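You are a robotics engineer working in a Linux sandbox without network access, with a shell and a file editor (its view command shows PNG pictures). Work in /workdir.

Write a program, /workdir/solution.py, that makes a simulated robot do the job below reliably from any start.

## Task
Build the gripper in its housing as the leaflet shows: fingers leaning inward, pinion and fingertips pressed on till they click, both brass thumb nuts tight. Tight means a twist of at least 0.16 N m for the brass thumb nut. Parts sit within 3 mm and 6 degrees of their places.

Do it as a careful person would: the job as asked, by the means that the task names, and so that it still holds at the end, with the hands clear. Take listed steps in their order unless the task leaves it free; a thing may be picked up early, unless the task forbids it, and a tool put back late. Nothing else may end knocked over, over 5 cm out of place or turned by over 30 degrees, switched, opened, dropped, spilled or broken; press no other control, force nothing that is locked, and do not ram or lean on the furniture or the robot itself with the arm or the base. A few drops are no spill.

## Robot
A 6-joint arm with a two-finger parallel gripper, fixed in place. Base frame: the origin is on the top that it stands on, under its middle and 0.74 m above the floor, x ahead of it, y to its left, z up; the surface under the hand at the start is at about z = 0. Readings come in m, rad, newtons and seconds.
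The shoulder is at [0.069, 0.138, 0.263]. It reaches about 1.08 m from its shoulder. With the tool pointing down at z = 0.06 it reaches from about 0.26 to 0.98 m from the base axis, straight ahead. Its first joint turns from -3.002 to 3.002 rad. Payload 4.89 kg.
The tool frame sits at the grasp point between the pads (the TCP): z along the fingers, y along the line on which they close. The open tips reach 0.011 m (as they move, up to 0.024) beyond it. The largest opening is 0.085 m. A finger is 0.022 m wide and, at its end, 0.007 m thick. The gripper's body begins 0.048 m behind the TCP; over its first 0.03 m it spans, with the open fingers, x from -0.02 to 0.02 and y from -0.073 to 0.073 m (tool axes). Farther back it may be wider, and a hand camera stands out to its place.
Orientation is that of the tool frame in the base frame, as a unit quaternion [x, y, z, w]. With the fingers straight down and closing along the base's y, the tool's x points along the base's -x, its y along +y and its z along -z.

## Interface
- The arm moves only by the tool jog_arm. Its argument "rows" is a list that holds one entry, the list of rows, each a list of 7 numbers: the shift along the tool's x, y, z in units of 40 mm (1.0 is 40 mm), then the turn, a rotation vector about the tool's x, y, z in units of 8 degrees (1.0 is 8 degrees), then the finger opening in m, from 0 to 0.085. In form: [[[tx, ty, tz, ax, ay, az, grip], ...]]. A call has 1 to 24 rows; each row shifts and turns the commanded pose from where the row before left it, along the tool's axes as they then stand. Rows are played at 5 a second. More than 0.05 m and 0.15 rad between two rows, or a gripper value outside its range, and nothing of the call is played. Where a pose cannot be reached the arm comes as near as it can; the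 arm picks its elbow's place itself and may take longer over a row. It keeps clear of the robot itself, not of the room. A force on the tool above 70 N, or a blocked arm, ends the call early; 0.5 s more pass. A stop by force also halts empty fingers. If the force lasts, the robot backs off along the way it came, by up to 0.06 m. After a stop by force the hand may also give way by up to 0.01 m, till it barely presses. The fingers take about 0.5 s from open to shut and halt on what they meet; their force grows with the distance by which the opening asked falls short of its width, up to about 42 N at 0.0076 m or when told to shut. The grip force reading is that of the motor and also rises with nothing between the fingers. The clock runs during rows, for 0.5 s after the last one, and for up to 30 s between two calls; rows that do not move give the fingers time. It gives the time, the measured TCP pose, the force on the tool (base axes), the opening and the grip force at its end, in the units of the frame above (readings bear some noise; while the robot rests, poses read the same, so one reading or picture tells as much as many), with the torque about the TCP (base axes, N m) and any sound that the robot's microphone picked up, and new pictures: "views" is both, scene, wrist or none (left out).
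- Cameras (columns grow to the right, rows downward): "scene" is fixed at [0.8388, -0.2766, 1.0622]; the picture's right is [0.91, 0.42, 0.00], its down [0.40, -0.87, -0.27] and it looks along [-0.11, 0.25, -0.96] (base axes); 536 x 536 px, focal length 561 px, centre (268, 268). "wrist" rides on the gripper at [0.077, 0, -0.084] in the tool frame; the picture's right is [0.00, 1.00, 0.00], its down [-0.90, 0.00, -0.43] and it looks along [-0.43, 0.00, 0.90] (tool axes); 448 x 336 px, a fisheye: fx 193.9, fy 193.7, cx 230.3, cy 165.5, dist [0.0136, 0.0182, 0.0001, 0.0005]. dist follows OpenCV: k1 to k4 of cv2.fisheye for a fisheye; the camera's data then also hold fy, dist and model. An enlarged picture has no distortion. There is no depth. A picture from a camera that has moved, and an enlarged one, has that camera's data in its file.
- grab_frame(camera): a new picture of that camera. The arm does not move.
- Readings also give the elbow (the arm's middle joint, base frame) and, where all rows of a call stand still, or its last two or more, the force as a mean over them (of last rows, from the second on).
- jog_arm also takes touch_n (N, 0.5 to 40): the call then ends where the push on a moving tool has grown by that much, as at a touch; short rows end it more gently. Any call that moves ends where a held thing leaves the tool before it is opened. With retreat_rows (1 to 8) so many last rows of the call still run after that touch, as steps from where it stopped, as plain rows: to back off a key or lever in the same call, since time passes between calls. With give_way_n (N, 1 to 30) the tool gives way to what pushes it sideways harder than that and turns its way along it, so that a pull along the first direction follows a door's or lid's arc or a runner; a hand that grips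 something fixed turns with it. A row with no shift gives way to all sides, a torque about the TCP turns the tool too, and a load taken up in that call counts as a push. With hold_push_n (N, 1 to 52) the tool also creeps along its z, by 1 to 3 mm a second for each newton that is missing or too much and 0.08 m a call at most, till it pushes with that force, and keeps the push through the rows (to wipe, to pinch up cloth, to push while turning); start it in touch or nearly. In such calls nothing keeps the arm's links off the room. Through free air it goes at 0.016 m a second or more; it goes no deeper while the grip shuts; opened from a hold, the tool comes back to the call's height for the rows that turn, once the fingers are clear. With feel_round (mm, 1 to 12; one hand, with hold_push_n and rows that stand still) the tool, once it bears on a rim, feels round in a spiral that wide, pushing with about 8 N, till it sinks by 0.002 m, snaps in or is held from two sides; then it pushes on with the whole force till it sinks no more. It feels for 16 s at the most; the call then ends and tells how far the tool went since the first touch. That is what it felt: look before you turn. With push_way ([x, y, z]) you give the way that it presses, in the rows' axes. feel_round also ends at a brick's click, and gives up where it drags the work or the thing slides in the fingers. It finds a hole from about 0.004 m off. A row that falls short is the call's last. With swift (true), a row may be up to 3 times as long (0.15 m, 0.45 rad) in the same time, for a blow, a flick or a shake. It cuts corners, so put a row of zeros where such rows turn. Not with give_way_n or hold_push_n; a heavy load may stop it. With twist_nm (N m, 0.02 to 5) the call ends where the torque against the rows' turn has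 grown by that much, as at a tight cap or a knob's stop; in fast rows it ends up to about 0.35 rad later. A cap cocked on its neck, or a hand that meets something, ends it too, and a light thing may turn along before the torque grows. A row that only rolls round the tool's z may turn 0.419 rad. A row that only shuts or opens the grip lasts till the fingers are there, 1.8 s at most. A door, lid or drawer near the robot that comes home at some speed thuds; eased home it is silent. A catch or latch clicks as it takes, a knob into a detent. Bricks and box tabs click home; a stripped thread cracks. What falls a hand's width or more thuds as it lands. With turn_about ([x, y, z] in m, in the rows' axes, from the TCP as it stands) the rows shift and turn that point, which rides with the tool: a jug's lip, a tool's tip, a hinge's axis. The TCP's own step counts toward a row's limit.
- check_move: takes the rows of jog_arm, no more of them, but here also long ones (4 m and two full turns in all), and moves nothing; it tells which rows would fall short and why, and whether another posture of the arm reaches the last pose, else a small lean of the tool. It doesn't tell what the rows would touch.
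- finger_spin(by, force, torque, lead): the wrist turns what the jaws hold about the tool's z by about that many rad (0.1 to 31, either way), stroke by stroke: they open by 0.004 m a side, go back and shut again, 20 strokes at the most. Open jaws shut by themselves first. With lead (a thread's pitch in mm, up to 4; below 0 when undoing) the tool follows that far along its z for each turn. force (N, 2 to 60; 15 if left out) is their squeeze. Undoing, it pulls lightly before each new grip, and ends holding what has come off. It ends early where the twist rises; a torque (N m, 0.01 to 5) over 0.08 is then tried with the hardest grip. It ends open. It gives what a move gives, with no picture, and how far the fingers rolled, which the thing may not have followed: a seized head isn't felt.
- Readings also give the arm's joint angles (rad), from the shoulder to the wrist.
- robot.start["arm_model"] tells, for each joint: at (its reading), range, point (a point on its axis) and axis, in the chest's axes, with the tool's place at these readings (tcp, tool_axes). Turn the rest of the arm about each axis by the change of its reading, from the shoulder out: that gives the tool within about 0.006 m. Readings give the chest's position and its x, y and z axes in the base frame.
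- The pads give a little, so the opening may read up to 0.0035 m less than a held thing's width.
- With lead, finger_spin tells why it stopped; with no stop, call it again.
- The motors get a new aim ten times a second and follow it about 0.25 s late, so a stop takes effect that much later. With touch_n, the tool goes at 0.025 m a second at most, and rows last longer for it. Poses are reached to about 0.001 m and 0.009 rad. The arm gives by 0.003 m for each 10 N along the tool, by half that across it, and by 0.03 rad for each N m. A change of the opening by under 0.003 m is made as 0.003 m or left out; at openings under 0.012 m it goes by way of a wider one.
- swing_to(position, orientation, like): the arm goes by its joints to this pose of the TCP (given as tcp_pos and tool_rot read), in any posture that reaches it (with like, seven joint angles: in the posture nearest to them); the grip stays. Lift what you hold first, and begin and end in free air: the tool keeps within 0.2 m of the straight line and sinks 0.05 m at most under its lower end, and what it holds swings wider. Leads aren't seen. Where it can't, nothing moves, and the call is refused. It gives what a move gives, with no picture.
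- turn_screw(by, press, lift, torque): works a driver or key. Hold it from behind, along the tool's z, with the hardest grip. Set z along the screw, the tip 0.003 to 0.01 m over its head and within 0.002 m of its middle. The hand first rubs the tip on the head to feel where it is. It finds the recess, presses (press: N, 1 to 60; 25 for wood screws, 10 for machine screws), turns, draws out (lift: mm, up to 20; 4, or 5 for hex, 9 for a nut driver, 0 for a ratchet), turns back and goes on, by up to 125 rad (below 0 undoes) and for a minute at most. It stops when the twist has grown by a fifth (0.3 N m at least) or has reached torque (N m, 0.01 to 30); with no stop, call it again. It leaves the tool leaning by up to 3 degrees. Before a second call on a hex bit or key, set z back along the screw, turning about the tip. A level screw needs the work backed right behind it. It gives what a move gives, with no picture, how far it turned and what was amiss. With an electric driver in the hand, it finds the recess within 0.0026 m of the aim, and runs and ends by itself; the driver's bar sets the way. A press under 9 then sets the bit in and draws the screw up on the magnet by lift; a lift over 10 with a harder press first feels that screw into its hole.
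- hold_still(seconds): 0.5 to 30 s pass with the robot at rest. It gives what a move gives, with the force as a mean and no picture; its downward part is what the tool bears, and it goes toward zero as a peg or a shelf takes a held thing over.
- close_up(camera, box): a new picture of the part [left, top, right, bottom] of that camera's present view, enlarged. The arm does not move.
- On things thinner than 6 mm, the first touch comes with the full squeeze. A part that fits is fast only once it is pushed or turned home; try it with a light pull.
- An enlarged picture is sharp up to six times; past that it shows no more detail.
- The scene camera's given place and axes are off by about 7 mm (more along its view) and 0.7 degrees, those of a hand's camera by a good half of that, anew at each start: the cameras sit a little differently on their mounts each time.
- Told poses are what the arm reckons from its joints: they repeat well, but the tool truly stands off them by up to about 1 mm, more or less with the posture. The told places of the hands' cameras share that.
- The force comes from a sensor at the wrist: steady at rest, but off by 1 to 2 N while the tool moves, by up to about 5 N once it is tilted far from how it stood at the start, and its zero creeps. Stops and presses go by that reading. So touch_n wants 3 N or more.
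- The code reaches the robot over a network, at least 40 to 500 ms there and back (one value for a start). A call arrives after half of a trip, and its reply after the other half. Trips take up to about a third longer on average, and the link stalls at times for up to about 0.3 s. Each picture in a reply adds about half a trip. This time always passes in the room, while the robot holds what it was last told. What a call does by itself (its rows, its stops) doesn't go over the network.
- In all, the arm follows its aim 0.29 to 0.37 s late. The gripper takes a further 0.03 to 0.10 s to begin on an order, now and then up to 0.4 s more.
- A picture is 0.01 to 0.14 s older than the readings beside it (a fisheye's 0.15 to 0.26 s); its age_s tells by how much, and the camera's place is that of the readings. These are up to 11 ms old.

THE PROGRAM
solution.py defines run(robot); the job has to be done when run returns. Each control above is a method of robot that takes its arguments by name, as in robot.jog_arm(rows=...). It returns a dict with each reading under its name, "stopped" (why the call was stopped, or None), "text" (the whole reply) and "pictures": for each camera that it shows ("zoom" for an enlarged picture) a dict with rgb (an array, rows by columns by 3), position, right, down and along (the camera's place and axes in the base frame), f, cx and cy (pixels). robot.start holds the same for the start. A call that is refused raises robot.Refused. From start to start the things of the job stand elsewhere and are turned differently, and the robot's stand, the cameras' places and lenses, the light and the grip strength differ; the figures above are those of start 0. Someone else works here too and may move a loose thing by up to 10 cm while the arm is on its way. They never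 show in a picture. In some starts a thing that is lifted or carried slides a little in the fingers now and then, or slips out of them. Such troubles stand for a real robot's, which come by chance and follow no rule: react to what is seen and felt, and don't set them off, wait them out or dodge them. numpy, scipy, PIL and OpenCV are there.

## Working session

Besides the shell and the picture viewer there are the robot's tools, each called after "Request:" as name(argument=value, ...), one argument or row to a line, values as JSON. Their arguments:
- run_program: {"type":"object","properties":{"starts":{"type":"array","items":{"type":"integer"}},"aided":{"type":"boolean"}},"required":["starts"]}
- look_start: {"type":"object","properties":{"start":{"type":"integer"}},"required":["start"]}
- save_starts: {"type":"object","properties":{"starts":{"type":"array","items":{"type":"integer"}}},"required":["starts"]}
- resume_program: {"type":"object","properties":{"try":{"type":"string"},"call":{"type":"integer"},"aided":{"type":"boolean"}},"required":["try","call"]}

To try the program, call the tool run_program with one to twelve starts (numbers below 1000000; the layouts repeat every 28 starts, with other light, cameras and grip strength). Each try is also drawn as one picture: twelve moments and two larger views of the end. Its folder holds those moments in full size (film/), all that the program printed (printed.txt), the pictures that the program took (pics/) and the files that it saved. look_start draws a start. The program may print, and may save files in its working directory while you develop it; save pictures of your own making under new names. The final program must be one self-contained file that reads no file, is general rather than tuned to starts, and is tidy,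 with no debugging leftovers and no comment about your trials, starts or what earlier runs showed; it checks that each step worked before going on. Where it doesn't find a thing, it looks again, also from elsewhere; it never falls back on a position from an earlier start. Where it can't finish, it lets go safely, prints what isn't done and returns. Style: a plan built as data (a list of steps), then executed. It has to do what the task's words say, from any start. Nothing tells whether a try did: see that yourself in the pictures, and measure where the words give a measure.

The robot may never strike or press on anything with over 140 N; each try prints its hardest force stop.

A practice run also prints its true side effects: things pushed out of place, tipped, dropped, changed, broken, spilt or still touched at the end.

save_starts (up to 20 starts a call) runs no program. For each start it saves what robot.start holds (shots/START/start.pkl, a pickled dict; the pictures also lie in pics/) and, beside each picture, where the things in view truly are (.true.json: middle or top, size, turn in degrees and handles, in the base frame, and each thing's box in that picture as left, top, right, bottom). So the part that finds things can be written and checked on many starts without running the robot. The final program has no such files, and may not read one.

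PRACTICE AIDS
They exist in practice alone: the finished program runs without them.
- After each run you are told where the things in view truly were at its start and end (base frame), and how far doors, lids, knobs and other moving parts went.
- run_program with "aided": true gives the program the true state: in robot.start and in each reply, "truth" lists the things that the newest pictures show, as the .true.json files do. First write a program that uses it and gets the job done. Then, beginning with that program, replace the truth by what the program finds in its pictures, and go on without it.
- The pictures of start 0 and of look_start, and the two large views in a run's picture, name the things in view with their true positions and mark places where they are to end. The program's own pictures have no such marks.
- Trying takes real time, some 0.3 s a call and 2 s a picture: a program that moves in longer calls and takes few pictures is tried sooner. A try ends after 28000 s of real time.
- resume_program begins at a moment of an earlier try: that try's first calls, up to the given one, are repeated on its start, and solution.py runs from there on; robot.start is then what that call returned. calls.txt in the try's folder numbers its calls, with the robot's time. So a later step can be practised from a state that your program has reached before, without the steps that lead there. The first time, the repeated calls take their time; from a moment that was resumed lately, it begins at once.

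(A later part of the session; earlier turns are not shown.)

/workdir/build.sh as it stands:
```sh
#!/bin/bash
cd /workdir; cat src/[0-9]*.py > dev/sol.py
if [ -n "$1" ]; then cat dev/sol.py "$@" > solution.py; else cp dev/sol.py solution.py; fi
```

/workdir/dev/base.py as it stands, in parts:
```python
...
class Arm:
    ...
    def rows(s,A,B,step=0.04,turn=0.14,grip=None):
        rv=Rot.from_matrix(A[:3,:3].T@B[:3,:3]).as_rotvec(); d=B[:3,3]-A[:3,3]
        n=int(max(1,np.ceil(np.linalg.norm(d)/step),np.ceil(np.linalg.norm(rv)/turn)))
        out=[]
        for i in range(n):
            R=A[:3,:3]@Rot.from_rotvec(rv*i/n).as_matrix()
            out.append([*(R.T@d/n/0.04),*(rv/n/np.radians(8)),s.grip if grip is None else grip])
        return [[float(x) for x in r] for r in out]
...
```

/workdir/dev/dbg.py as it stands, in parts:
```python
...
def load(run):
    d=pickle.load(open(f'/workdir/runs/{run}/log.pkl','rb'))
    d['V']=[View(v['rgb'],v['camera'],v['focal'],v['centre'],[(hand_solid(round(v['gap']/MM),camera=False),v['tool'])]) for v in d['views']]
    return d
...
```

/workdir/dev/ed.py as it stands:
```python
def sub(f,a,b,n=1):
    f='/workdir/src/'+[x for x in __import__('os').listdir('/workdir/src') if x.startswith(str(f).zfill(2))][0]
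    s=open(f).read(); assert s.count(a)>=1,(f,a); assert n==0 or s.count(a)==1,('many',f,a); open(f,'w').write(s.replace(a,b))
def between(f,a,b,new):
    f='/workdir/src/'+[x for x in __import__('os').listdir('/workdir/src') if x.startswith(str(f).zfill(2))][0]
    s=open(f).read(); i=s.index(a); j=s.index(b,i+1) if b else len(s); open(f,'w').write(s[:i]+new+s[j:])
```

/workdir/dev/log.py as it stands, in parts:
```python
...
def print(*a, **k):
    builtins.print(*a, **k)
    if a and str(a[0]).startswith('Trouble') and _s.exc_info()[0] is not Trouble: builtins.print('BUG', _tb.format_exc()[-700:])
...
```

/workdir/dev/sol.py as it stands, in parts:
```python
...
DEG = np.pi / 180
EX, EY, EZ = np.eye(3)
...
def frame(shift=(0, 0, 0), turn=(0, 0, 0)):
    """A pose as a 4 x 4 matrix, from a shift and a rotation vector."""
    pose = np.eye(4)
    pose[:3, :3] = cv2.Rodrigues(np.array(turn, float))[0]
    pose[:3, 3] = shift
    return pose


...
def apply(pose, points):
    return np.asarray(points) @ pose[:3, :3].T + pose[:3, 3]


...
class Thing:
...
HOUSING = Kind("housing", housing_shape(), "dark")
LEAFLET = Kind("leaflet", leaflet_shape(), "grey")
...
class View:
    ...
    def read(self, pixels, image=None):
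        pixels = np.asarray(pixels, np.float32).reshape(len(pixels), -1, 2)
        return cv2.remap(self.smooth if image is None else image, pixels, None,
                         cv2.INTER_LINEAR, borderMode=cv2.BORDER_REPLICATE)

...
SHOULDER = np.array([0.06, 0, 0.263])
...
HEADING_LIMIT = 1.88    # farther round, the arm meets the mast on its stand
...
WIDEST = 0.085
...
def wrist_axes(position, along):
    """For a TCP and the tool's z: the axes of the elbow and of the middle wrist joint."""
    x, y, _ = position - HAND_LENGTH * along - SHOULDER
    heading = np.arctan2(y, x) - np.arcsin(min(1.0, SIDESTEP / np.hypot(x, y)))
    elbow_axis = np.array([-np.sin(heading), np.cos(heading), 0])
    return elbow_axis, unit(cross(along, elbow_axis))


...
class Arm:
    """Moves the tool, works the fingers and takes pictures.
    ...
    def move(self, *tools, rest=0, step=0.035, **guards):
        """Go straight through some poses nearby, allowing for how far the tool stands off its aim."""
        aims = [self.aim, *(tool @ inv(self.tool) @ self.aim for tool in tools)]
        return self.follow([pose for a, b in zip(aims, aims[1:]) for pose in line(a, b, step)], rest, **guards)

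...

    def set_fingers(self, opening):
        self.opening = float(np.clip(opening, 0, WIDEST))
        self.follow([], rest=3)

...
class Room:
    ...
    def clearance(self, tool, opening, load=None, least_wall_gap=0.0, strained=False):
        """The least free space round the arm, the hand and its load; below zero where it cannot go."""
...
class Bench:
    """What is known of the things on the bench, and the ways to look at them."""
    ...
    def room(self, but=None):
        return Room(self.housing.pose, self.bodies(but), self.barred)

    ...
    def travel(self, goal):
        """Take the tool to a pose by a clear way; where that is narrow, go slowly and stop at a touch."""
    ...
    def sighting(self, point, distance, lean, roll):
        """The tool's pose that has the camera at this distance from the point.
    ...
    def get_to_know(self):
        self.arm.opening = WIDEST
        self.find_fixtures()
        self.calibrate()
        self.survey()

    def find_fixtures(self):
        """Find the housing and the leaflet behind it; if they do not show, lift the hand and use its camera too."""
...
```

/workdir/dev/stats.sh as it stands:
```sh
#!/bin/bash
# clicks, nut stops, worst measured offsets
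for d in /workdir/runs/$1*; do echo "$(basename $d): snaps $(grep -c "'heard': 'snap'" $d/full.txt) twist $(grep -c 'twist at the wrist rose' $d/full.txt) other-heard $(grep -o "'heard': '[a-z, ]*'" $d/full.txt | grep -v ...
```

```bash
cd /workdir/dev && cat > /tmp/e1.py <<'EOF'
from ed import *
sub(70,'''        self.arm.opening = WIDEST
        self.find_fixtures()
''','''        self.arm.opening = WIDEST
        self.arm.come_round()
        self.find_fixtures()
''')
sub(50,'''    def set_fingers(self''','''    def come_round(self):
        """If the arm stands turned far to one side, turn it back to where ways can be planned."""
        elbow_axis, _ = wrist_axes(self.tool[:3, 3], self.tool[:3, 2])
        heading = np.arctan2(-elbow_axis[0], elbow_axis[1])
        back = np.clip(heading, 0.1 - HEADING_LIMIT, HEADING_LIMIT - 0.1) - heading
        if back:
            self.move(frame(SHOULDER, back * EZ) @ frame(-SHOULDER) @ self.tool, rest=2, touch_n=12)

    def set_fingers(self''')
EOF
python -c "exec(open('/tmp/e1.py').read())" && cd .. && ./build.sh dev/log.py && cd dev && cat > t42.py <<'EOF'
from dbg import *
HL=pickle.load(open('HLall.pkl','rb'))
class Fake:
    class Refused(Exception): pass
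    def __init__(s,st): s.start=st; s.tool=frame(st['tcp_pos'],Rotation.from_quat(st['tool_rot']).as_rotvec()); s.rows=0
    def jog_arm(s,rows,**k):
        for r in rows[0]:
            assert norm(r[:3])*0.04<=0.05 and norm(r[3:6])*8*DEG<=0.15,r
            s.tool=s.tool@frame(np.array(r[:3])*0.04,np.array(r[3:6])*8*DEG); s.rows+=1
        return dict(tcp_pos=s.tool[:3,3],tool_rot=Rotation.from_matrix(s.tool[:3,:3]).as_quat(),finger_gap=r[6],stopped=None)
part=int(sys.argv[1])
for n,(s,(H,L,*_)) in enumerate(HL.items()):
    if n%2!=part: continue
    st=pickle.load(open(f'/workdir/shots/{s}/start.pkl','rb')); t0=time.time()
    arm=Arm(Fake(st)); b=Bench(arm); b.housing,b.leaflet=Thing(HOUSING,H),Thing(LEAFLET,L); arm.opening=WIDEST
    arm.come_round(); room=b.room(); log=''
    for lean, roll in ((0, -2.4), (0.4, -1.6), (0, -0.8), (-0.3, 0), (0, 0.8), (0.4, 1.6), (0, 2.4)):
        tool=b.sighting(apply(H,(0,0,0.07)),0.24,lean,roll)
        if room.clearance(tool,arm.gap)<0.015: log+='-'; continue
        try: b.travel(tool); log+='o'
        except Trouble as e: log+='X'
    if log!='ooooooo': print(s%28,s,log,arm.robot.rows,'%.0f s'%(time.time()-t0),flush=True)
print('done')
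EOF
(timeout 560 python t42.py 0 > /tmp/a.txt &  timeout 560 python t42.py 1 > /tmp/b.txt; wait; cat /tmp/a.txt /tmp/b.txt | sort -n)
```

```text
done
done
4 900 ooo-ooo 84 0 s
18 914 ooo-ooo 85 0 s
18 942 ooo-ooo 86 0 s
20 20 ooo-ooo 91 0 s
20 916 ooo-ooo 94 0 s
27 27 ooo-ooo 98 0 s
27 923 ooo-ooo 92 0 s
27 951 ooo-ooo 96 0 s
```

Request:
run_program(
  starts=[78],
)

```text
start 78: the program ran to its end; ended at 1245 s after 468 calls; force stops 0; side effects: none; picture: runs/051_start78/film.png
truly, at the start (base frame, m): servo middle [0.229, -0.595, 0.022], turned 66.0 degrees; toothed rack middle [0.506, -0.872, 0.016], turned 9.0 degrees; gripper finger middle [0.479, -0.736, 0.032], turned -131.0 degrees; toothed rack middle [0.456, -0.654, 0.016], turned 157.0 degrees; gripper finger middle [0.41, -0.582, 0.032], turned 51.0 degrees; cover plate middle [0.631, -0.642, 0.009], turned -96.0 degrees; pinion middle [0.306, -0.427, 0.005], turned 175.0 degrees; fingertip middle [0.565, -0.467, 0.008], turned -141.0 degrees; fingertip middle [0.331, -0.607, 0.008], turned -69.0 degrees; brass thumb nut middle [0.533, -0.751, 0.007], turned -43.0 degrees; brass thumb nut middle [0.755, -0.734, 0.007], turned -147.0 degrees
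truly, at the end (base frame, m): servo middle [0.53, -0.559, 0.054], turned -45.0 degrees; toothed rack middle [0.545, -0.558, 0.086], turned 135.0 degrees; gripper finger middle [0.558, -0.587, 0.11], turned 135.0 degrees; toothed rack middle [0.502, -0.545, 0.086], turned -45.0 degrees; gripper finger middle [0.488, -0.517, 0.11], turned -45.0 degrees; cover plate middle [0.523, -0.552, 0.089], turned -45.0 degrees; fingertip middle [0.492, -0.522, 0.146], turned 135.0 degrees; fingertip middle [0.554, -0.582, 0.146], turned 135.0 degrees; brass thumb nut middle [0.491, -0.584, 0.091], turned -96.0 degrees; brass thumb nut middle [0.556, -0.519, 0.091], turned -156.0 degrees; leaflet middle [0.707, -0.389, 0.133], turned -46.0 degrees; roller middle [0.714, -0.87, 0.008], turned -45.0 degrees; roller middle [0.762, -0.854, 0.008], turned -45.0 degrees; roller middle [0.746, -0.902, 0.008], turned -45.0 degrees
 done 11
```

```bash
cd /workdir; dev/stats.sh 051; grep -v "^The \|^loose\|jog_arm {'touch_n': [34]}\|finger_spin\|hold_push_n': \(2\|1[0248]\|2[25]\)}.*| None | {'mean force': [^h]*$" runs/051_start78/full.txt | cut -c1-150
```

```text
051_start78: snaps 3 twist 2 other-heard  feel 0 pressedFalse 0 measured 12 minq q 0.67 took 16 q 0.61 q 0.62  inspect -> 0.68 -> 0.70  None 0 study 0
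housing [ 523.58 -551.31    0.56    0.01   -0.04  -45.03] mount [ 2.63 -2.03  8.02 -0.21 -0.27  0.35]
== servo call 49 t 113.0 cpu 28
   inspect servo q 0.67 -> 0.86 [ 230. -595.   23.] up 1.00 pic 26
   took w40 tilt 0 [-0.16 -0.13  0.31 -0.   -0.   -0.01] q 0.76 gap 40.0 pic 28
   lined [-0.31  0.08 17.91  0.07 -0.05  0.08] seen [-0.23  0.04 -0.2 ] pic 35
   entered [ 0.46 -0.02  0.09  0.24  0.08  0.08]
   measured [ 0.17  0.15  0.08  0.23  0.08 -0.03] q 0.79 pic 39
== pinion call 81 t 178.7 cpu 39
   inspect pinion q 0.68 -> 0.81 [ 306. -426.    5.] up 1.00 pic 41
   took w39 tilt 0 [ 0.29 -0.19 -0.73 -0.01 -0.    0.23] q 0.83 gap 39.2 pic 43
   lined [ 0.05  0.33  9.38  0.18 -0.06  0.02] seen [-0.09 -0.   -0.24] pic 47
   entered [0.69 0.15 1.85 0.19 0.03 0.07]
   #102 jog_arm {'hold_push_n': 22} | None | {'mean force': [-2.63, 4.75, 20.4], 'heard': 'snap'} z 95.1 F [-3.5, 5.8, 21.7] gap 39.2
   pressed True [ 0.37 -0.02  0.85]
   measured [ 0.4   0.09  0.43  0.07  0.35 -0.5 ] q 0.87 pic 51
== first rack call 110 t 235.0 cpu 50
   inspect rack q 0.81 -> 0.85 [ 456. -654.   17.] up 1.00 pic 53
   took w12 tilt 0 [-0.1  -0.03 -0.08  0.   -0.   -0.04] q 0.88 gap 12.1 pic 55
   tracked pinion [ 0.4   0.09 -0.5 ] pic 57
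   tracked pinion [ 0.4   0.09 -0.5 ] pic 59
   lined [ 0.37  0.11 12.66 -0.25  0.14  0.13] seen [ 0.06 -0.09 -0.25] pic 61
   dab [ 0.05 -0.46  0.52] [-0.4, 0.0, 0.1]
   entered [ 0.05 -0.46  0.52 -0.31  0.17  0.09]
   measured [ 0.22 -0.15  0.2  -0.3   0.15  0.12] q 0.94 pic 65
== second rack call 140 t 296.0 cpu 65
   inspect rack q 0.81 -> 0.78 [ 507. -872.   17.] up 1.00 pic 67
   took w12 tilt 15 [-0.29  0.02 -0.78 -0.   -0.    0.2 ] q 0.85 gap 12.1 pic 69
   inspect rack q 0.71 -> 0.70 [ 270. -721.   17.] up 1.00 pic 73
   took w12 tilt 0 [-0.2   0.06 -0.37 -0.   -0.    0.01] q 0.82 gap 12.1 pic 75
   tracked pinion [ 0.29 -0.03 -0.56] pic 77
   tracked pinion [ 0.29 -0.03 -0.56] pic 79
   lined [-0.1   0.31 12.39  0.22  0.25 -0.18] seen [-0.48 -0.03 -0.53] pic 81
   dab [-0.77 -0.2   0.51] [0.0, 0.2, 1.0]
   entered [-0.77 -0.2   0.51  0.18  0.12 -0.22]
   measured [-1.   -0.02  0.17  0.17  0.09 -0.34] q 0.90 pic 85
== cover plate call 187 t 397.4 cpu 93
   inspect cover plate q 0.93 -> 0.68 [ 631. -642.    9.] up 1.00 pic 87
   took w16 tilt 0 [-0.02 -0.16 -0.28 -0.    0.    0.15] q 0.72 gap 16.0 pic 89
   lined [-0.32  0.08 15.38 -0.31  0.06  0.09] seen [ 0.3   0.05 -0.1 ] pic 93
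   entered [-0.67  0.41  0.45  0.13  0.01  0.13]
   measured [-0.45  0.01  0.1   0.08  0.01  0.22] q 0.81 pic 97
== first thumb nut call 212 t 445.3 cpu 102
   inspect thumb nut q 0.87 -> 0.77 [ 755. -734.    7.] up 1.00 pic 99
   took w22 tilt 25 [ 0.1  -0.12  0.37 -0.   -0.    0.02] q 0.82 gap 22.3 pic 101
   inspect thumb nut q 0.79 -> 0.87 [ 396. -678.    7.] up 1.00 pic 105
   took w22 tilt 0 [ 0.32 -0.1   0.35 -0.    0.    0.  ] q 0.61 gap 20.9 pic 107
   lined [-0.62 -0.11 10.73 -0.45  0.07 -0.17] seen [-0.21  0.06 -0.1 ] pic 114
   entered [-0.04 -0.24  6.27 -0.25  0.08 -0.18]
   screwed True 6.3
   measured [-0.3   0.09  0.34  0.    0.   -0.12] q 0.72 pic 118
== second thumb nut call 261 t 686.3 cpu 121
   inspect thumb nut q 0.79 -> 0.77 [ 534. -750.    7.] up 1.00 pic 120
   took w22 tilt 0 [ 0.43 -0.11 -0.62 -0.    0.   -0.  ] q 0.62 gap 22.0 pic 122
   lined [-0.12  0.27 11.45 -0.05 -0.03  0.08] seen [-0.11 -0.12 -0.13] pic 126
   entered [ 0.03 -0.06  6.42 -0.01  0.04  0.06]
   screwed True 6.4
   measured [-0.08  0.09  0.05  0.    0.    0.09] q 0.67 pic 130
== first finger call 288 t 883.6 cpu 130
   inspect finger q 0.78 -> 0.90 [ 411. -582.   33.] up 1.00 pic 132
   took w19 tilt 0 [-0.17 -0.11  0.8  -0.    0.    0.05] q 0.92 gap 19.3 pic 134
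   tracked first rack [-0.07 -0.06  0.18] pic 136
   tracked first rack [-0.15 -0.06  0.36] pic 138
   lined [-0.29 -0.3  27.55 -0.09 -0.01  0.  ] seen [-0.15  0.26  0.09] pic 138
   entered [-0.01 -1.05 -0.3  -0.12 -0.03  0.01]
   measured [-0.26 -0.31 -0.2  -0.12 -0.04 -0.14] q 0.86 pic 142
== second finger call 313 t 936.3 cpu 140
   inspect finger q 0.77 -> 0.79 [ 479. -735.   33.] up 1.00 pic 144
   took w19 tilt 0 [ 0.86  0.    0.09  0.   -0.    0.  ] q 0.70 gap 18.7 pic 146
   tracked second rack [-0.98  0.06 -0.34] pic 148
   tracked second rack [-0.98  0.06 -0.34] pic 150
   lined [ 0.11 -0.17 27.62 -0.17  0.1  -0.17] seen [-0.85 -0.12 -0.08] pic 150
   entered [-0.21  0.1   0.07 -0.17 -0.47  0.34]
   measured [-0.62  0.16 -0.34 -0.17 -0.45  0.27] q 0.79 pic 154
== first fingertip call 337 t 986.1 cpu 150
   inspect fingertip q 0.73 -> 0.89 [ 566. -466.    9.] up 0.00 pic 156
   took w19 tilt 0 [ 0.46  0.   -0.7  -0.   -0.   -0.  ] q 0.72 gap 18.0 pic 158
   inspect fingertip q 0.77 -> 0.82 [ 417. -403.    9.] up -0.00 pic 162
   took w19 tilt 45 [ 0.19  0.   -0.14 -0.   -0.    0.02] q 0.93 gap 18.0 pic 164
   inspect fingertip q 0.55 -> 0.83 [ 396. -424.   12.] up 1.00 pic 168
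   took w19 tilt 0 [ 0.26  0.02 -0.43 -0.   -0.01  0.  ] q 0.86 gap 18.0 pic 170
   lined [-0.01  0.24 11.36  0.16  0.34  0.25] seen [-0.34 -0.33  0.22] pic 175
   entered [ 0.27 -0.3   4.22 -0.32  0.11  0.22]
   #395 jog_arm {'hold_push_n': 14} | None | {'mean force': [0.39, 0.36, 9.04], 'heard': 'snap'} z 166.0 F [0.0, 0.3, 6.9] gap 18.7
   pressed True [ 0.28 -0.26 -0.28]
   measured [-0.79 -0.67 -0.4  -0.36  0.22  0.08] q 0.88 pic 179
== second fingertip call 403 t 1129.8 cpu 190
   inspect fingertip q 0.71 -> 0.95 [ 331. -607.    9.] up 0.00 pic 181
   took w19 tilt 45 [ 0.3   0.04 -0.22 -0.    0.    0.04] q 0.85 gap 18.4 pic 183
   inspect fingertip q 0.41 -> 0.76 [ 355. -595.   12.] up 1.00 pic 187
   took w19 tilt 0 [-0.17 -0.03  0.26 -0.   -0.    0.05] q 0.90 gap 18.4 pic 189
   lined [ 0.3  -0.06 11.36 -0.32 -0.2   0.06] seen [ 1.16 -0.31 -0.08] pic 196
   entered [ 0.22 -0.51  4.45  0.05  0.17  0.04]
   #446 jog_arm {'hold_push_n': 14} | None | {'mean force': [-1.61, 1.07, 9.64], 'heard': 'snap'} z 166.8 F [-1.0, 0.9, 6.2] gap 18.7
   pressed True [0.02 0.16 0.15]
   measured [ 2.1   0.11 -1.32 -0.01  0.02 -0.04] q 0.82 pic 200
   measured [-0.28  0.13  0.31  0.43  0.45 -0.08] q 0.83 pic 204
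```

Request:
run_program(
  starts=[80,81,82,83],
)

```text
start 80: the program ran to its end; ended at 1339 s after 575 calls; force stops 0; side effects: none; picture: runs/052_start80/film.png
truly, at the start (base frame, m): servo middle [0.8, -0.027, 0.022], turned -19.0 degrees; toothed rack middle [0.725, -0.11, 0.016], turned 2.0 degrees; gripper finger middle [0.586, -0.096, 0.032], turned -44.0 degrees; toothed rack middle [0.939, -0.007, 0.016], turned 151.0 degrees; gripper finger middle [0.836, 0.167, 0.032], turned 84.0 degrees; cover plate middle [0.954, 0.115, 0.009], turned -145.0 degrees; pinion middle [0.621, 0.153, 0.005], turned -27.0 degrees; fingertip middle [0.837, 0.032, 0.008], turned 43.0 degrees; fingertip middle [0.635, -0.003, 0.008], turned -142.0 degrees; brass thumb nut middle [1.045, -0.098, 0.007], turned -50.0 degrees; brass thumb nut middle [0.8, -0.161, 0.007], turned 50.0 degrees
truly, at the end (base frame, m): servo middle [0.77, 0.08, 0.054], turned 0.0 degrees; toothed rack middle [0.78, 0.089, 0.086], turned 180.0 degrees; gripper finger middle [0.711, 0.08, 0.11], turned 0.0 degrees; toothed rack middle [0.741, 0.069, 0.086], turned 0.0 degrees; gripper finger middle [0.81, 0.079, 0.11], turned 180.0 degrees; cover plate middle [0.76, 0.079, 0.089], turned 0.0 degrees; fingertip middle [0.717, 0.08, 0.146], turned -180.0 degrees; fingertip middle [0.804, 0.079, 0.146], turned 180.0 degrees; brass thumb nut middle [0.76, 0.126, 0.091], turned -48.0 degrees; brass thumb nut middle [0.76, 0.034, 0.091], turned 20.0 degrees; leaflet middle [0.783, 0.353, 0.133], turned 1.0 degrees; roller middle [1.12, -0.01, 0.008], turned 0.0 degrees; roller middle [1.143, 0.035, 0.008], turned 0.0 degrees; roller middle [1.165, -0.01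, 0.008], turned 0.0 degrees; roller middle [1.188, 0.035, 0.008], turned 0.0 degrees
   SLID [  3.62  -0.15   3.92  -0.   -16.41  -0.02] q 0.69 gap 20.0 pic 28
Trouble: the arm stopped on its way: stopped in row 4: the arm was blocked (forearm on something outside); the commanded pose is now the measured one.
   SLID [-0.9   0.01 -0.78 -0.   -0.   -0.06] q 0.68 gap 12.0 pic 65
Trouble: the fingers did not close on the cover plate as they should.
Trouble: the arm stopped on its way: stopped in row 9: the held thing left the tool; the commanded pose is now the measured one.
   SLID [-0.59 -0.4  -0.39 -0.    0.    0.05] q 0.80 gap 22.0 pic 194
   SLID [-0.1  -0.2   2.63  0.   -0.3  -0.01] q 0.91 gap 18.9 pic 226
 done 11

start 81: the program ran to its end; ended at 1312 s after 500 calls; force stops 0; side effects: none; picture: runs/052_start81/film.png
truly, at the start (base frame, m): servo middle [0.541, -0.549, 0.022], turned 114.0 degrees; toothed rack middle [0.477, -0.488, 0.016], turned 171.0 degrees; gripper finger middle [0.512, -0.318, 0.032], turned -154.0 degrees; toothed rack middle [0.609, -0.639, 0.016], turned 169.0 degrees; gripper finger middle [0.349, -0.351, 0.032], turned 72.0 degrees; cover plate middle [0.915, -0.548, 0.009], turned -81.0 degrees; pinion middle [0.587, -0.29, 0.005], turned -51.0 degrees; fingertip middle [0.722, -0.35, 0.008], turned 55.0 degrees; fingertip middle [0.571, -0.203, 0.008], turned -47.0 degrees; brass thumb nut middle [0.8, -0.608, 0.007], turned 42.0 degrees; brass thumb nut middle [0.68, -0.678, 0.007], turned -176.0 degrees
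truly, at the end (base frame, m): servo middle [0.601, -0.417, 0.054], turned -45.0 degrees; toothed rack middle [0.616, -0.417, 0.086], turned 135.0 degrees; gripper finger middle [0.559, -0.375, 0.11], turned -45.0 degrees; toothed rack middle [0.573, -0.404, 0.086], turned -45.0 degrees; gripper finger middle [0.63, -0.445, 0.11], turned 135.0 degrees; cover plate middle [0.594, -0.41, 0.089], turned -45.0 degrees; fingertip middle [0.564, -0.38, 0.146], turned -45.0 degrees; fingertip middle [0.625, -0.44, 0.146], turned 135.0 degrees; brass thumb nut middle [0.626, -0.378, 0.091], turned 60.0 degrees; brass thumb nut middle [0.561, -0.443, 0.091], turned 162.0 degrees; leaflet middle [0.736, -0.163, 0.133], turned -50.0 degrees; roller middle [0.785, -0.728, 0.008], turned -45.0 degrees; roller middle [0.833, -0.713, 0.008], turned -45.0 degrees; roller middle [0.817, -0.76, 0.008], turned -45.0 degrees
   SLID [ 0.79  0.03  0.37 -0.    0.57  0.07] q 0.78 gap 40.0 pic 28
Trouble: the cover plate did not come up.
Trouble: the arm stopped on its way: stopped in row 7: the held thing left the tool; the commanded pose is now the measured one.
 done 11

start 82: the program ran to its end; ended at 1353 s after 475 calls; force stops 0; side effects: none; picture: runs/052_start82/film.png
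truly, at the start (base frame, m): servo middle [0.147, 0.639, 0.022], turned -52.0 degrees; toothed rack middle [0.378, 0.399, 0.016], turned -122.0 degrees; gripper finger middle [0.108, 0.845, 0.032], turned 48.0 degrees; toothed rack middle [0.127, 0.5, 0.016], turned 165.0 degrees; gripper finger middle [0.315, 0.747, 0.032], turned -52.0 degrees; cover plate middle [0.305, 0.524, 0.009], turned -2.0 degrees; pinion middle [0.094, 0.903, 0.005], turned 26.0 degrees; fingertip middle [0.246, 0.803, 0.008], turned 5.0 degrees; fingertip middle [0.07, 0.648, 0.008], turned -113.0 degrees; brass thumb nut middle [0.12, 0.57, 0.007], turned -84.0 degrees; brass thumb nut middle [0.214, 0.427, 0.007], turned -176.0 degrees; leaflet middle [0.494, 0.07, 0.133], turned -90.0 degrees; lobed disc middle [0.28, 0.25, 0.01], turned -78.0 degrees; roller middle [0.185, 0.262, 0.008], turned -90.0 degrees; roller middle [0.185, 0.307, 0.008], turned -90.0 degrees; roller middle [0.185, 0.217, 0.008], turned -90.0 degrees
truly, at the end (base frame, m): servo middle [0.23, 0.681, 0.054], turned -90.0 degrees; toothed rack middle [0.24, 0.671, 0.086], turned 90.0 degrees; gripper finger middle [0.23, 0.74, 0.11], turned -89.0 degrees; toothed rack middle [0.22, 0.71, 0.086], turned -90.0 degrees; gripper finger middle [0.23, 0.641, 0.11], turned 90.0 degrees; cover plate middle [0.23, 0.69, 0.089], turned 90.0 degrees; fingertip middle [0.23, 0.647, 0.146], turned -90.0 degrees; fingertip middle [0.23, 0.734, 0.146], turned -90.0 degrees; brass thumb nut middle [0.184, 0.69, 0.091], turned -110.0 degrees; brass thumb nut middle [0.276, 0.69, 0.091], turned 156.0 degrees; leaflet middle [0.486, 0.691, 0.133], turned -97.0 degrees
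   SLID [ 0.79 -0.05  7.73  0.   16.54 -0.02] q 0.95 gap 18.2 pic 159
 done 11

start 83: the program ran to its end; ended at 1138 s after 463 calls; force stops 0; side effects: none; picture: runs/052_start83/film.png
truly, at the start (base frame, m): servo middle [0.881, 0.01, 0.022], turned -25.0 degrees; toothed rack middle [0.989, 0.053, 0.016], turned -40.0 degrees; gripper finger middle [0.604, -0.056, 0.032], turned 113.0 degrees; toothed rack middle [0.914, 0.319, 0.016], turned -18.0 degrees; gripper finger middle [0.62, 0.1, 0.032], turned 22.0 degrees; cover plate middle [1.072, 0.224, 0.009], turned 72.0 degrees; pinion middle [0.674, 0.166, 0.005], turned 38.0 degrees; fingertip middle [0.833, 0.144, 0.008], turned 65.0 degrees; fingertip middle [0.778, 0.371, 0.008], turned 110.0 degrees; brass thumb nut middle [0.767, 0.097, 0.007], turned -127.0 degrees; brass thumb nut middle [0.821, 0.014, 0.007], turned -30.0 degrees
truly, at the end (base frame, m): servo middle [0.82, 0.23, 0.054], turned -1.0 degrees; toothed rack middle [0.83, 0.24, 0.086], turned -180.0 degrees; gripper finger middle [0.859, 0.23, 0.11], turned -179.0 degrees; toothed rack middle [0.79, 0.22, 0.086], turned 0.0 degrees; cover plate middle [0.81, 0.23, 0.089], turned 0.0 degrees; fingertip middle [0.766, 0.231, 0.146], turned -180.0 degrees; fingertip middle [0.853, 0.23, 0.146], turned 180.0 degrees; brass thumb nut middle [0.81, 0.184, 0.091], turned -160.0 degrees; brass thumb nut middle [0.81, 0.276, 0.091], turned -24.0 degrees; leaflet middle [0.761, 0.514, 0.133], turned -1.0 degrees; roller middle [1.17, 0.14, 0.008], turned 0.0 degrees; roller middle [1.193, 0.185, 0.008], turned 0.0 degrees; roller middle [1.215, 0.14, 0.008], turned 0.0 degrees
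   SLID [-0.53 -0.03  0.99 -0.   -1.15  0.11] q 0.68 gap 40.1 pic 26
   SLID [ 0.07 -0.01  4.11 -0.    0.17  0.08] q 0.81 gap 16.0 pic 89
   SLID [-2.36  0.08  1.72 -0.03 -1.13  0.03] q 0.96 gap 18.4 pic 159
 done 11
```

```bash
cd /workdir; dev/stats.sh 052; grep -v "^The \|^loose\|jog_arm {'touch_n': [34]}\|finger_spin\|hold_push_n': \(2\|1[0248]\|2[25]\)}.*| None | {'mean force': [^h]*$" runs/052_start80/full.txt | cut -c1-190 | head -120
```

```text
052_start80: snaps 3 twist 2 other-heard  1 'heard': 'thud'  feel 0 pressedFalse 0 measured 14 minq q 0.75 took 20 q 0.64 q 0.67  inspect -> 0.62 -> 0.66  None 1 study 0
052_start81: snaps 3 twist 2 other-heard  feel 0 pressedFalse 0 measured 12 minq q 0.73 took 17 q 0.57 q 0.63  inspect -> 0.68 -> 0.74  None 0 study 0
052_start82: snaps 3 twist 2 other-heard  feel 2 pressedFalse 1 measured 12 minq q 0.73 took 15 q 0.58 q 0.66  inspect -> 0.69 -> 0.72  None 0 study 0
052_start83: snaps 3 twist 2 other-heard  feel 1 pressedFalse 0 measured 11 minq q 0.74 took 16 q 0.42 q 0.64  inspect -> 0.69 -> 0.72  None 0 study 0
housing [759.63  79.06   0.34  -0.     0.03  -0.13] mount [-3.04 -4.34  0.5   0.24  0.06  0.16]
== servo call 49 t 94.7 cpu 27
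   inspect servo q 0.66 -> 0.66 [796. -26.  19.] up -0.96 pic 26
   SLID [  3.62  -0.15   3.92  -0.   -16.41  -0.02] q 0.69 gap 20.0 pic 28
   took w20 tilt 15 [  4.02  -0.15   4.25  -0.   -16.41  -0.02] q 0.69 gap 20.0 pic 28
   #64 jog_arm {'touch_n': 12} | stopped in row 4: the arm was blocked (forearm on something outside) | {'mean force': [-0.99, -0.06, -0.28], 'the forearm leant on something, up to 77 N': ''
Trouble: the arm stopped on its way: stopped in row 4: the arm was blocked (forearm on something outside); the commanded pose is now the measured one.
   inspect servo q 0.31 -> 0.62 [786. -47.  20.] up -0.00 pic 33
   took w20 tilt 45 [0.45 0.08 0.18 0.   0.   0.03] q 0.73 gap 20.4 pic 35
   inspect servo q 0.62 -> 0.74 [759. -41.  22.] up 1.00 pic 39
   took w40 tilt 0 [ 0.14 -0.04  0.16  0.    0.01  0.  ] q 0.67 gap 40.0 pic 41
   lined [ 0.39  0.14 17.42  0.28  0.02  0.04] seen [ 0.13 -0.11 -0.11] pic 45
   entered [ 0.86  0.24  0.28 -0.08 -0.26 -0.02]
   measured [ 0.55 -0.45 -0.05 -0.08 -0.26  0.02] q 0.76 pic 49
== pinion call 117 t 241.5 cpu 65
   inspect pinion q 0.71 -> 0.81 [621. 152.   5.] up 1.00 pic 51
   took w39 tilt 0 [-0.61 -0.11  0.71 -0.    0.   -0.03] q 0.80 gap 39.3 pic 53
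   lined [-0.15  0.08  8.94  0.05  0.12  0.05] seen [0.26 0.52 0.05] pic 57
   entered [-0.48  0.43  1.76  0.1   0.09  0.06]
   #135 jog_arm {'hold_push_n': 10} | None | {'mean force': [-1.07, -0.1, 8.47], 'hardest press of base, trunk or arm so far': '77 N', 'stops so far': 1} z 97.4 F [-1.4, 0.0, 10.9] gap 39.3
   #136 jog_arm {'hold_push_n': 14} | None | {'mean force': [-2.57, -0.02, 12.86], 'hardest press of base, trunk or arm so far': '77 N', 'stops so far': 1} z 97.4 F [-2.6, -0.1, 13.6] gap 39
   #137 jog_arm {'hold_push_n': 18} | None | {'mean force': [-4.31, -0.04, 16.9], 'hardest press of base, trunk or arm so far': '77 N', 'stops so far': 1} z 97.2 F [-4.5, 0.2, 17.5] gap 39.3
   #138 jog_arm {'hold_push_n': 22} | None | {'mean force': [-4.98, 0.53, 19.39], 'heard': 'snap', 'hardest press of base, trunk or arm so far': '77 N', 'stops so far': 1} z 96.5 F [-5.3, -0
   #139 jog_arm {'hold_push_n': 2} | None | {'mean force': [-0.64, -0.46, 5.97], 'hardest press of base, trunk or arm so far': '77 N', 'stops so far': 1} z 96.6 F [0.8, -0.9, 0.7] gap 39.3
   pressed True [-0.49 -0.15  0.75]
   measured [0.33 0.1  0.33 0.11 0.29 0.19] q 0.86 pic 61
== first rack call 147 t 292.5 cpu 75
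   inspect rack q 0.83 -> 0.87 [938.  -8.  16.] up 1.00 pic 63
   SLID [-0.9   0.01 -0.78 -0.   -0.   -0.06] q 0.68 gap 12.0 pic 65
   took w12 tilt 0 [ 0.02  0.01 -0.57 -0.   -0.   -0.06] q 0.68 gap 12.0 pic 65
   tracked pinion [0.38 0.15 0.37] pic 67
   tracked pinion [0.38 0.15 0.39] pic 69
   lined [-0.56 -0.2  13.44 -0.12 -0.    0.14] seen [ 0.23 -0.51 -0.19] pic 71
   dab [ 0.95  0.76 10.84] [1.7, -0.5, 0.7]
   dab [-0.3   0.2  10.84] [1.1, -0.7, 0.8]
   dab [ 0.15 -0.34 10.84] [1.0, 0.0, 0.9]
   dab [ 0.55  0.16 10.94] [0.8, -0.2, 0.4]
   tracked pinion [0.37 0.14 0.38] pic 73
   tracked pinion [0.37 0.16 0.32] pic 75
   lined [ 0.31  0.03 12.6   0.18  0.13 -0.18] seen [ 0.53 -0.63 -0.23] pic 76
   dab [0.07 0.47 0.7 ] [1.2, -0.4, 1.3]
   entered [ 0.07  1.07  0.7   0.16 -0.03 -0.12]
   measured [ 0.04 -0.1   0.51  0.14 -0.03 -0.22] q 0.81 pic 80
== second rack call 201 t 382.2 cpu 95
   inspect rack q 0.78 -> 0.77 [ 725. -111.   16.] up 1.00 pic 82
   took w12 tilt 0 [ 0.07  0.11 -0.39 -0.   -0.   -0.07] q 0.70 gap 12.0 pic 84
   tracked pinion [0.3  0.05 0.21] pic 86
   tracked pinion [0.28 0.03 0.16] pic 88
   lined [ 0.04 -0.09 13.15 -0.03  0.08 -0.12] seen [-0.38  0.22 -0.19] pic 90
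   dab [-0.7   0.55  0.47] [0.8, 0.1, 1.3]
   entered [-0.7   0.55  0.47 -0.09  0.12 -0.13]
   measured [-0.36  1.47  0.5  -0.09  0.1  -0.42] q 0.82 pic 94
== cover plate call 231 t 436.8 cpu 111
   inspect cover plate q 0.68 -> 0.71 [954. 114.   9.] up 1.00 pic 96
Trouble: the fingers did not close on the cover plate as they should.
   inspect cover plate q 0.01 -> None pic 99
   inspect cover plate q 0.77 -> 0.74 [1001.  167.    9.] up 1.00 pic 101
   took w25 tilt 15 [-0.54 -0.17 -0.06 -0.   -0.01 -0.04] q 0.67 gap 26.0 pic 103
   inspect cover plate q 0.88 -> 0.88 [550. 109.   9.] up 1.00 pic 107
   took w16 tilt 0 [ 0.17 -0.17  0.36  0.    0.   -0.01] q 0.80 gap 16.0 pic 109
   lined [-0.2  -0.22 15.12 -0.07  0.25  0.07] seen [-0.09 -0.22  0.13] pic 113
   entered [ 0.77  0.2  -0.34 -0.22 -0.27  0.1 ]
   measured [-0.23 -0.33  0.27 -0.17 -0.28  0.15] q 0.78 pic 117
== first thumb nut call 284 t 536.8 cpu 138
   inspect thumb nut q 0.79 -> 0.84 [1044.  -99.    7.] up 1.00 pic 119
   took w22 tilt 25 [-0.12  0.   -0.15  0.   -0.    0.  ] q 0.83 gap 20.8 pic 121
   inspect thumb nut q 0.74 -> 0.86 [790. -71.   7.] up 1.00 pic 125
   took w22 tilt 0 [-0.11 -0.19 -0.32 -0.    0.   -0.  ] q 0.70 gap 20.8 pic 127
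   lined [ 0.36 -0.09 10.95  0.17 -0.14  0.06] seen [-0.07  0.05  0.31] pic 132
   entered [ 0.65  0.45  6.18 -0.22  0.07  0.07]
   screwed True 6.2
   measured [-0.2  -0.15  1.08 -0.    0.   -0.05] q 0.79 pic 136
== second thumb nut call 329 t 760.0 cpu 152
   inspect thumb nut q 0.75 -> 0.87 [ 799. -162.    7.] up 1.00 pic 138
   took w22 tilt 0 [ 0.16 -0.22  0.31 -0.    0.   -0.  ] q 0.69 gap 20.8 pic 140
   lined [-0.05  0.13 10.99  0.1   0.09 -0.1 ] seen [ 0.15 -0.03  0.02] pic 144
   entered [ 0.31  0.33  6.44  0.14  0.06 -0.11]
   screwed True 6.4
   measured [ 0.01  0.    0.52  0.    0.   -0.21] q 0.75 pic 148
== first finger call 357 t 951.2 cpu 160
   inspect finger q 0.82 -> 0.85 [586. -97.  32.] up 1.00 pic 150
   took w19 tilt 0 [-0.09 -0.13 -0.51  0.   -0.   -0.04] q 0.87 gap 18.9 pic 152
   #367 jog_arm {} | stopped in row 9: the held thing left the tool | {'heard': 'thud', 'hardest press of base, trunk or arm so far': '77 N', 'stops so far': 1} z 182.7 F [0.8, -1.0, 0.2] ga
Trouble: the arm stopped on its way: stopped in row 9: the held thing left the tool; the commanded pose is now the measured one.
   inspect finger q 0.99 -> 0.89 [647. -43.  12.] up 0.18 pic 156
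   took w19 tilt 45 [ 0.37 -0.22  0.53 -0.   -0.    0.01] q 0.79 gap 19.2 pic 158
   inspect finger q 0.79 -> 0.92 [ 699. -101.   32.] up 1.00 pic 162
   took w19 tilt 0 [-0.12 -0.23 -0.55 -0.   -0.   -0.03] q 0.84 gap 19.2 pic 164
   tracked first rack [-0.19 -0.2  -0.12] pic 166
   tracked first rack [-0.19 -0.2  -0.12] pic 168
   lined [-0.34 -0.26 27.08 -0.27 -0.09 -0.25] seen [ 0.07 -0.59  0.01] pic 169
   entered [ 0.4   1.08  0.38  0.35 -0.05  0.24]
   measured [ 0.28  0.41 -0.04  0.33 -0.03  0.6 ] q 0.91 pic 173
== second finger call 417 t 1061.2 cpu 190
   inspect finger q 0.70 -> 0.78 [836. 166.  32.] up 1.00 pic 176
   took w19 tilt 0 [ 0.37 -0.16 -0.   -0.    0.   -0.02] q 0.64 gap 18.9 pic 178
   tracked second rack [-0.36  1.47 -0.42] pic 180
   tracked second rack [-0.36  1.47 -0.42] pic 182
   lined [ 0.21 -0.27 27.95 -0.06 -0.1   0.2 ] seen [-0.4   1.57 -0.12] pic 182
   entered [-0.99  0.12 -0.34  0.22  0.49 -0.31]
   measured [-0.73  2.16  0.14  0.22  0.49 -0.5 ] q 0.83 pic 186
   measured [-0.32  0.91  0.35 -0.23  0.38  0.  ] q 0.83 pic 190
== first fingertip call 456 t 1123.3 cpu 202
   inspect fingertip q 0.63 -> 0.91 [837.  30.   9.] up -0.00 pic 192
   DRAWN OUT 10
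   SLID [-0.59 -0.4  -0.39 -0.    0.    0.05] q 0.80 gap 22.0 pic 194
   took w23 tilt 15 [-0.14 -0.4  -0.97 -0.    0.    0.05] q 0.80 gap 22.0 pic 194
   inspect fingertip q 0.76 -> 0.83 [789. -71.   9.] up -0.00 pic 198
   took w19 tilt 45 [ 0.84 -0.05  0.45  0.    0.01 -0.02] q 0.79 gap 18.5 pic 200
   inspect fingertip q 0.56 -> 0.83 [758. -72.  12.] up 1.00 pic 204
   took w19 tilt 0 [-0.04 -0.02  0.2  -0.    0.    0.01] q 0.89 gap 17.9 pic 206
   lined [-0.25 -0.08 11.38 -0.16 -0.08 -0.23] seen [0.61 0.16 0.08] pic 211
   #513 jog_arm {'hold_push_n': 12} | None | {'mean force': [1.12, 0.36, 6.93], 'hardest press of base, trunk or arm so far': '77 N', 'stops so far': 1} z 171.9 F [0.9, 0.1, 7.8] gap 18.9
   #514 jog_arm {'hold_push_n': 2} | None | {'mean force': [0.89, 0.22, 4.06], 'hardest press of base, trunk or arm so far': '77 N', 'stops so far': 1} z 171.8 F [0.6, -0.1, 3.0] gap 18.9
   entered [ 0.33  0.47  5.01  0.12 -0.06  0.28]
   #515 jog_arm {'hold_push_n': 10} | None | {'mean force': [1.12, 0.43, 7.71], 'hardest press of base, trunk or arm so far': '77 N', 'stops so far': 1} z 171.1 F [1.8, 0.5, 9.8] gap 18.9
   #516 jog_arm {'hold_push_n': 14} | None | {'mean force': [1.08, 0.38, 9.14], 'heard': 'snap', 'hardest press of base, trunk or arm so far': '77 N', 'stops so far': 1} z 167.7 F [1.0, 0.1,
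   #517 jog_arm {'hold_push_n': 2} | None | {'mean force': [1.14, -0.03, 3.62], 'hardest press of base, trunk or arm so far': '77 N', 'stops so far': 1} z 167.7 F [1.3, -0.4, 2.7] gap 18.9
   pressed True [-0.06  0.14  1.  ]
   measured [-0.06  0.23  0.26  0.23 -0.06  0.24] q 0.86 pic 215
```

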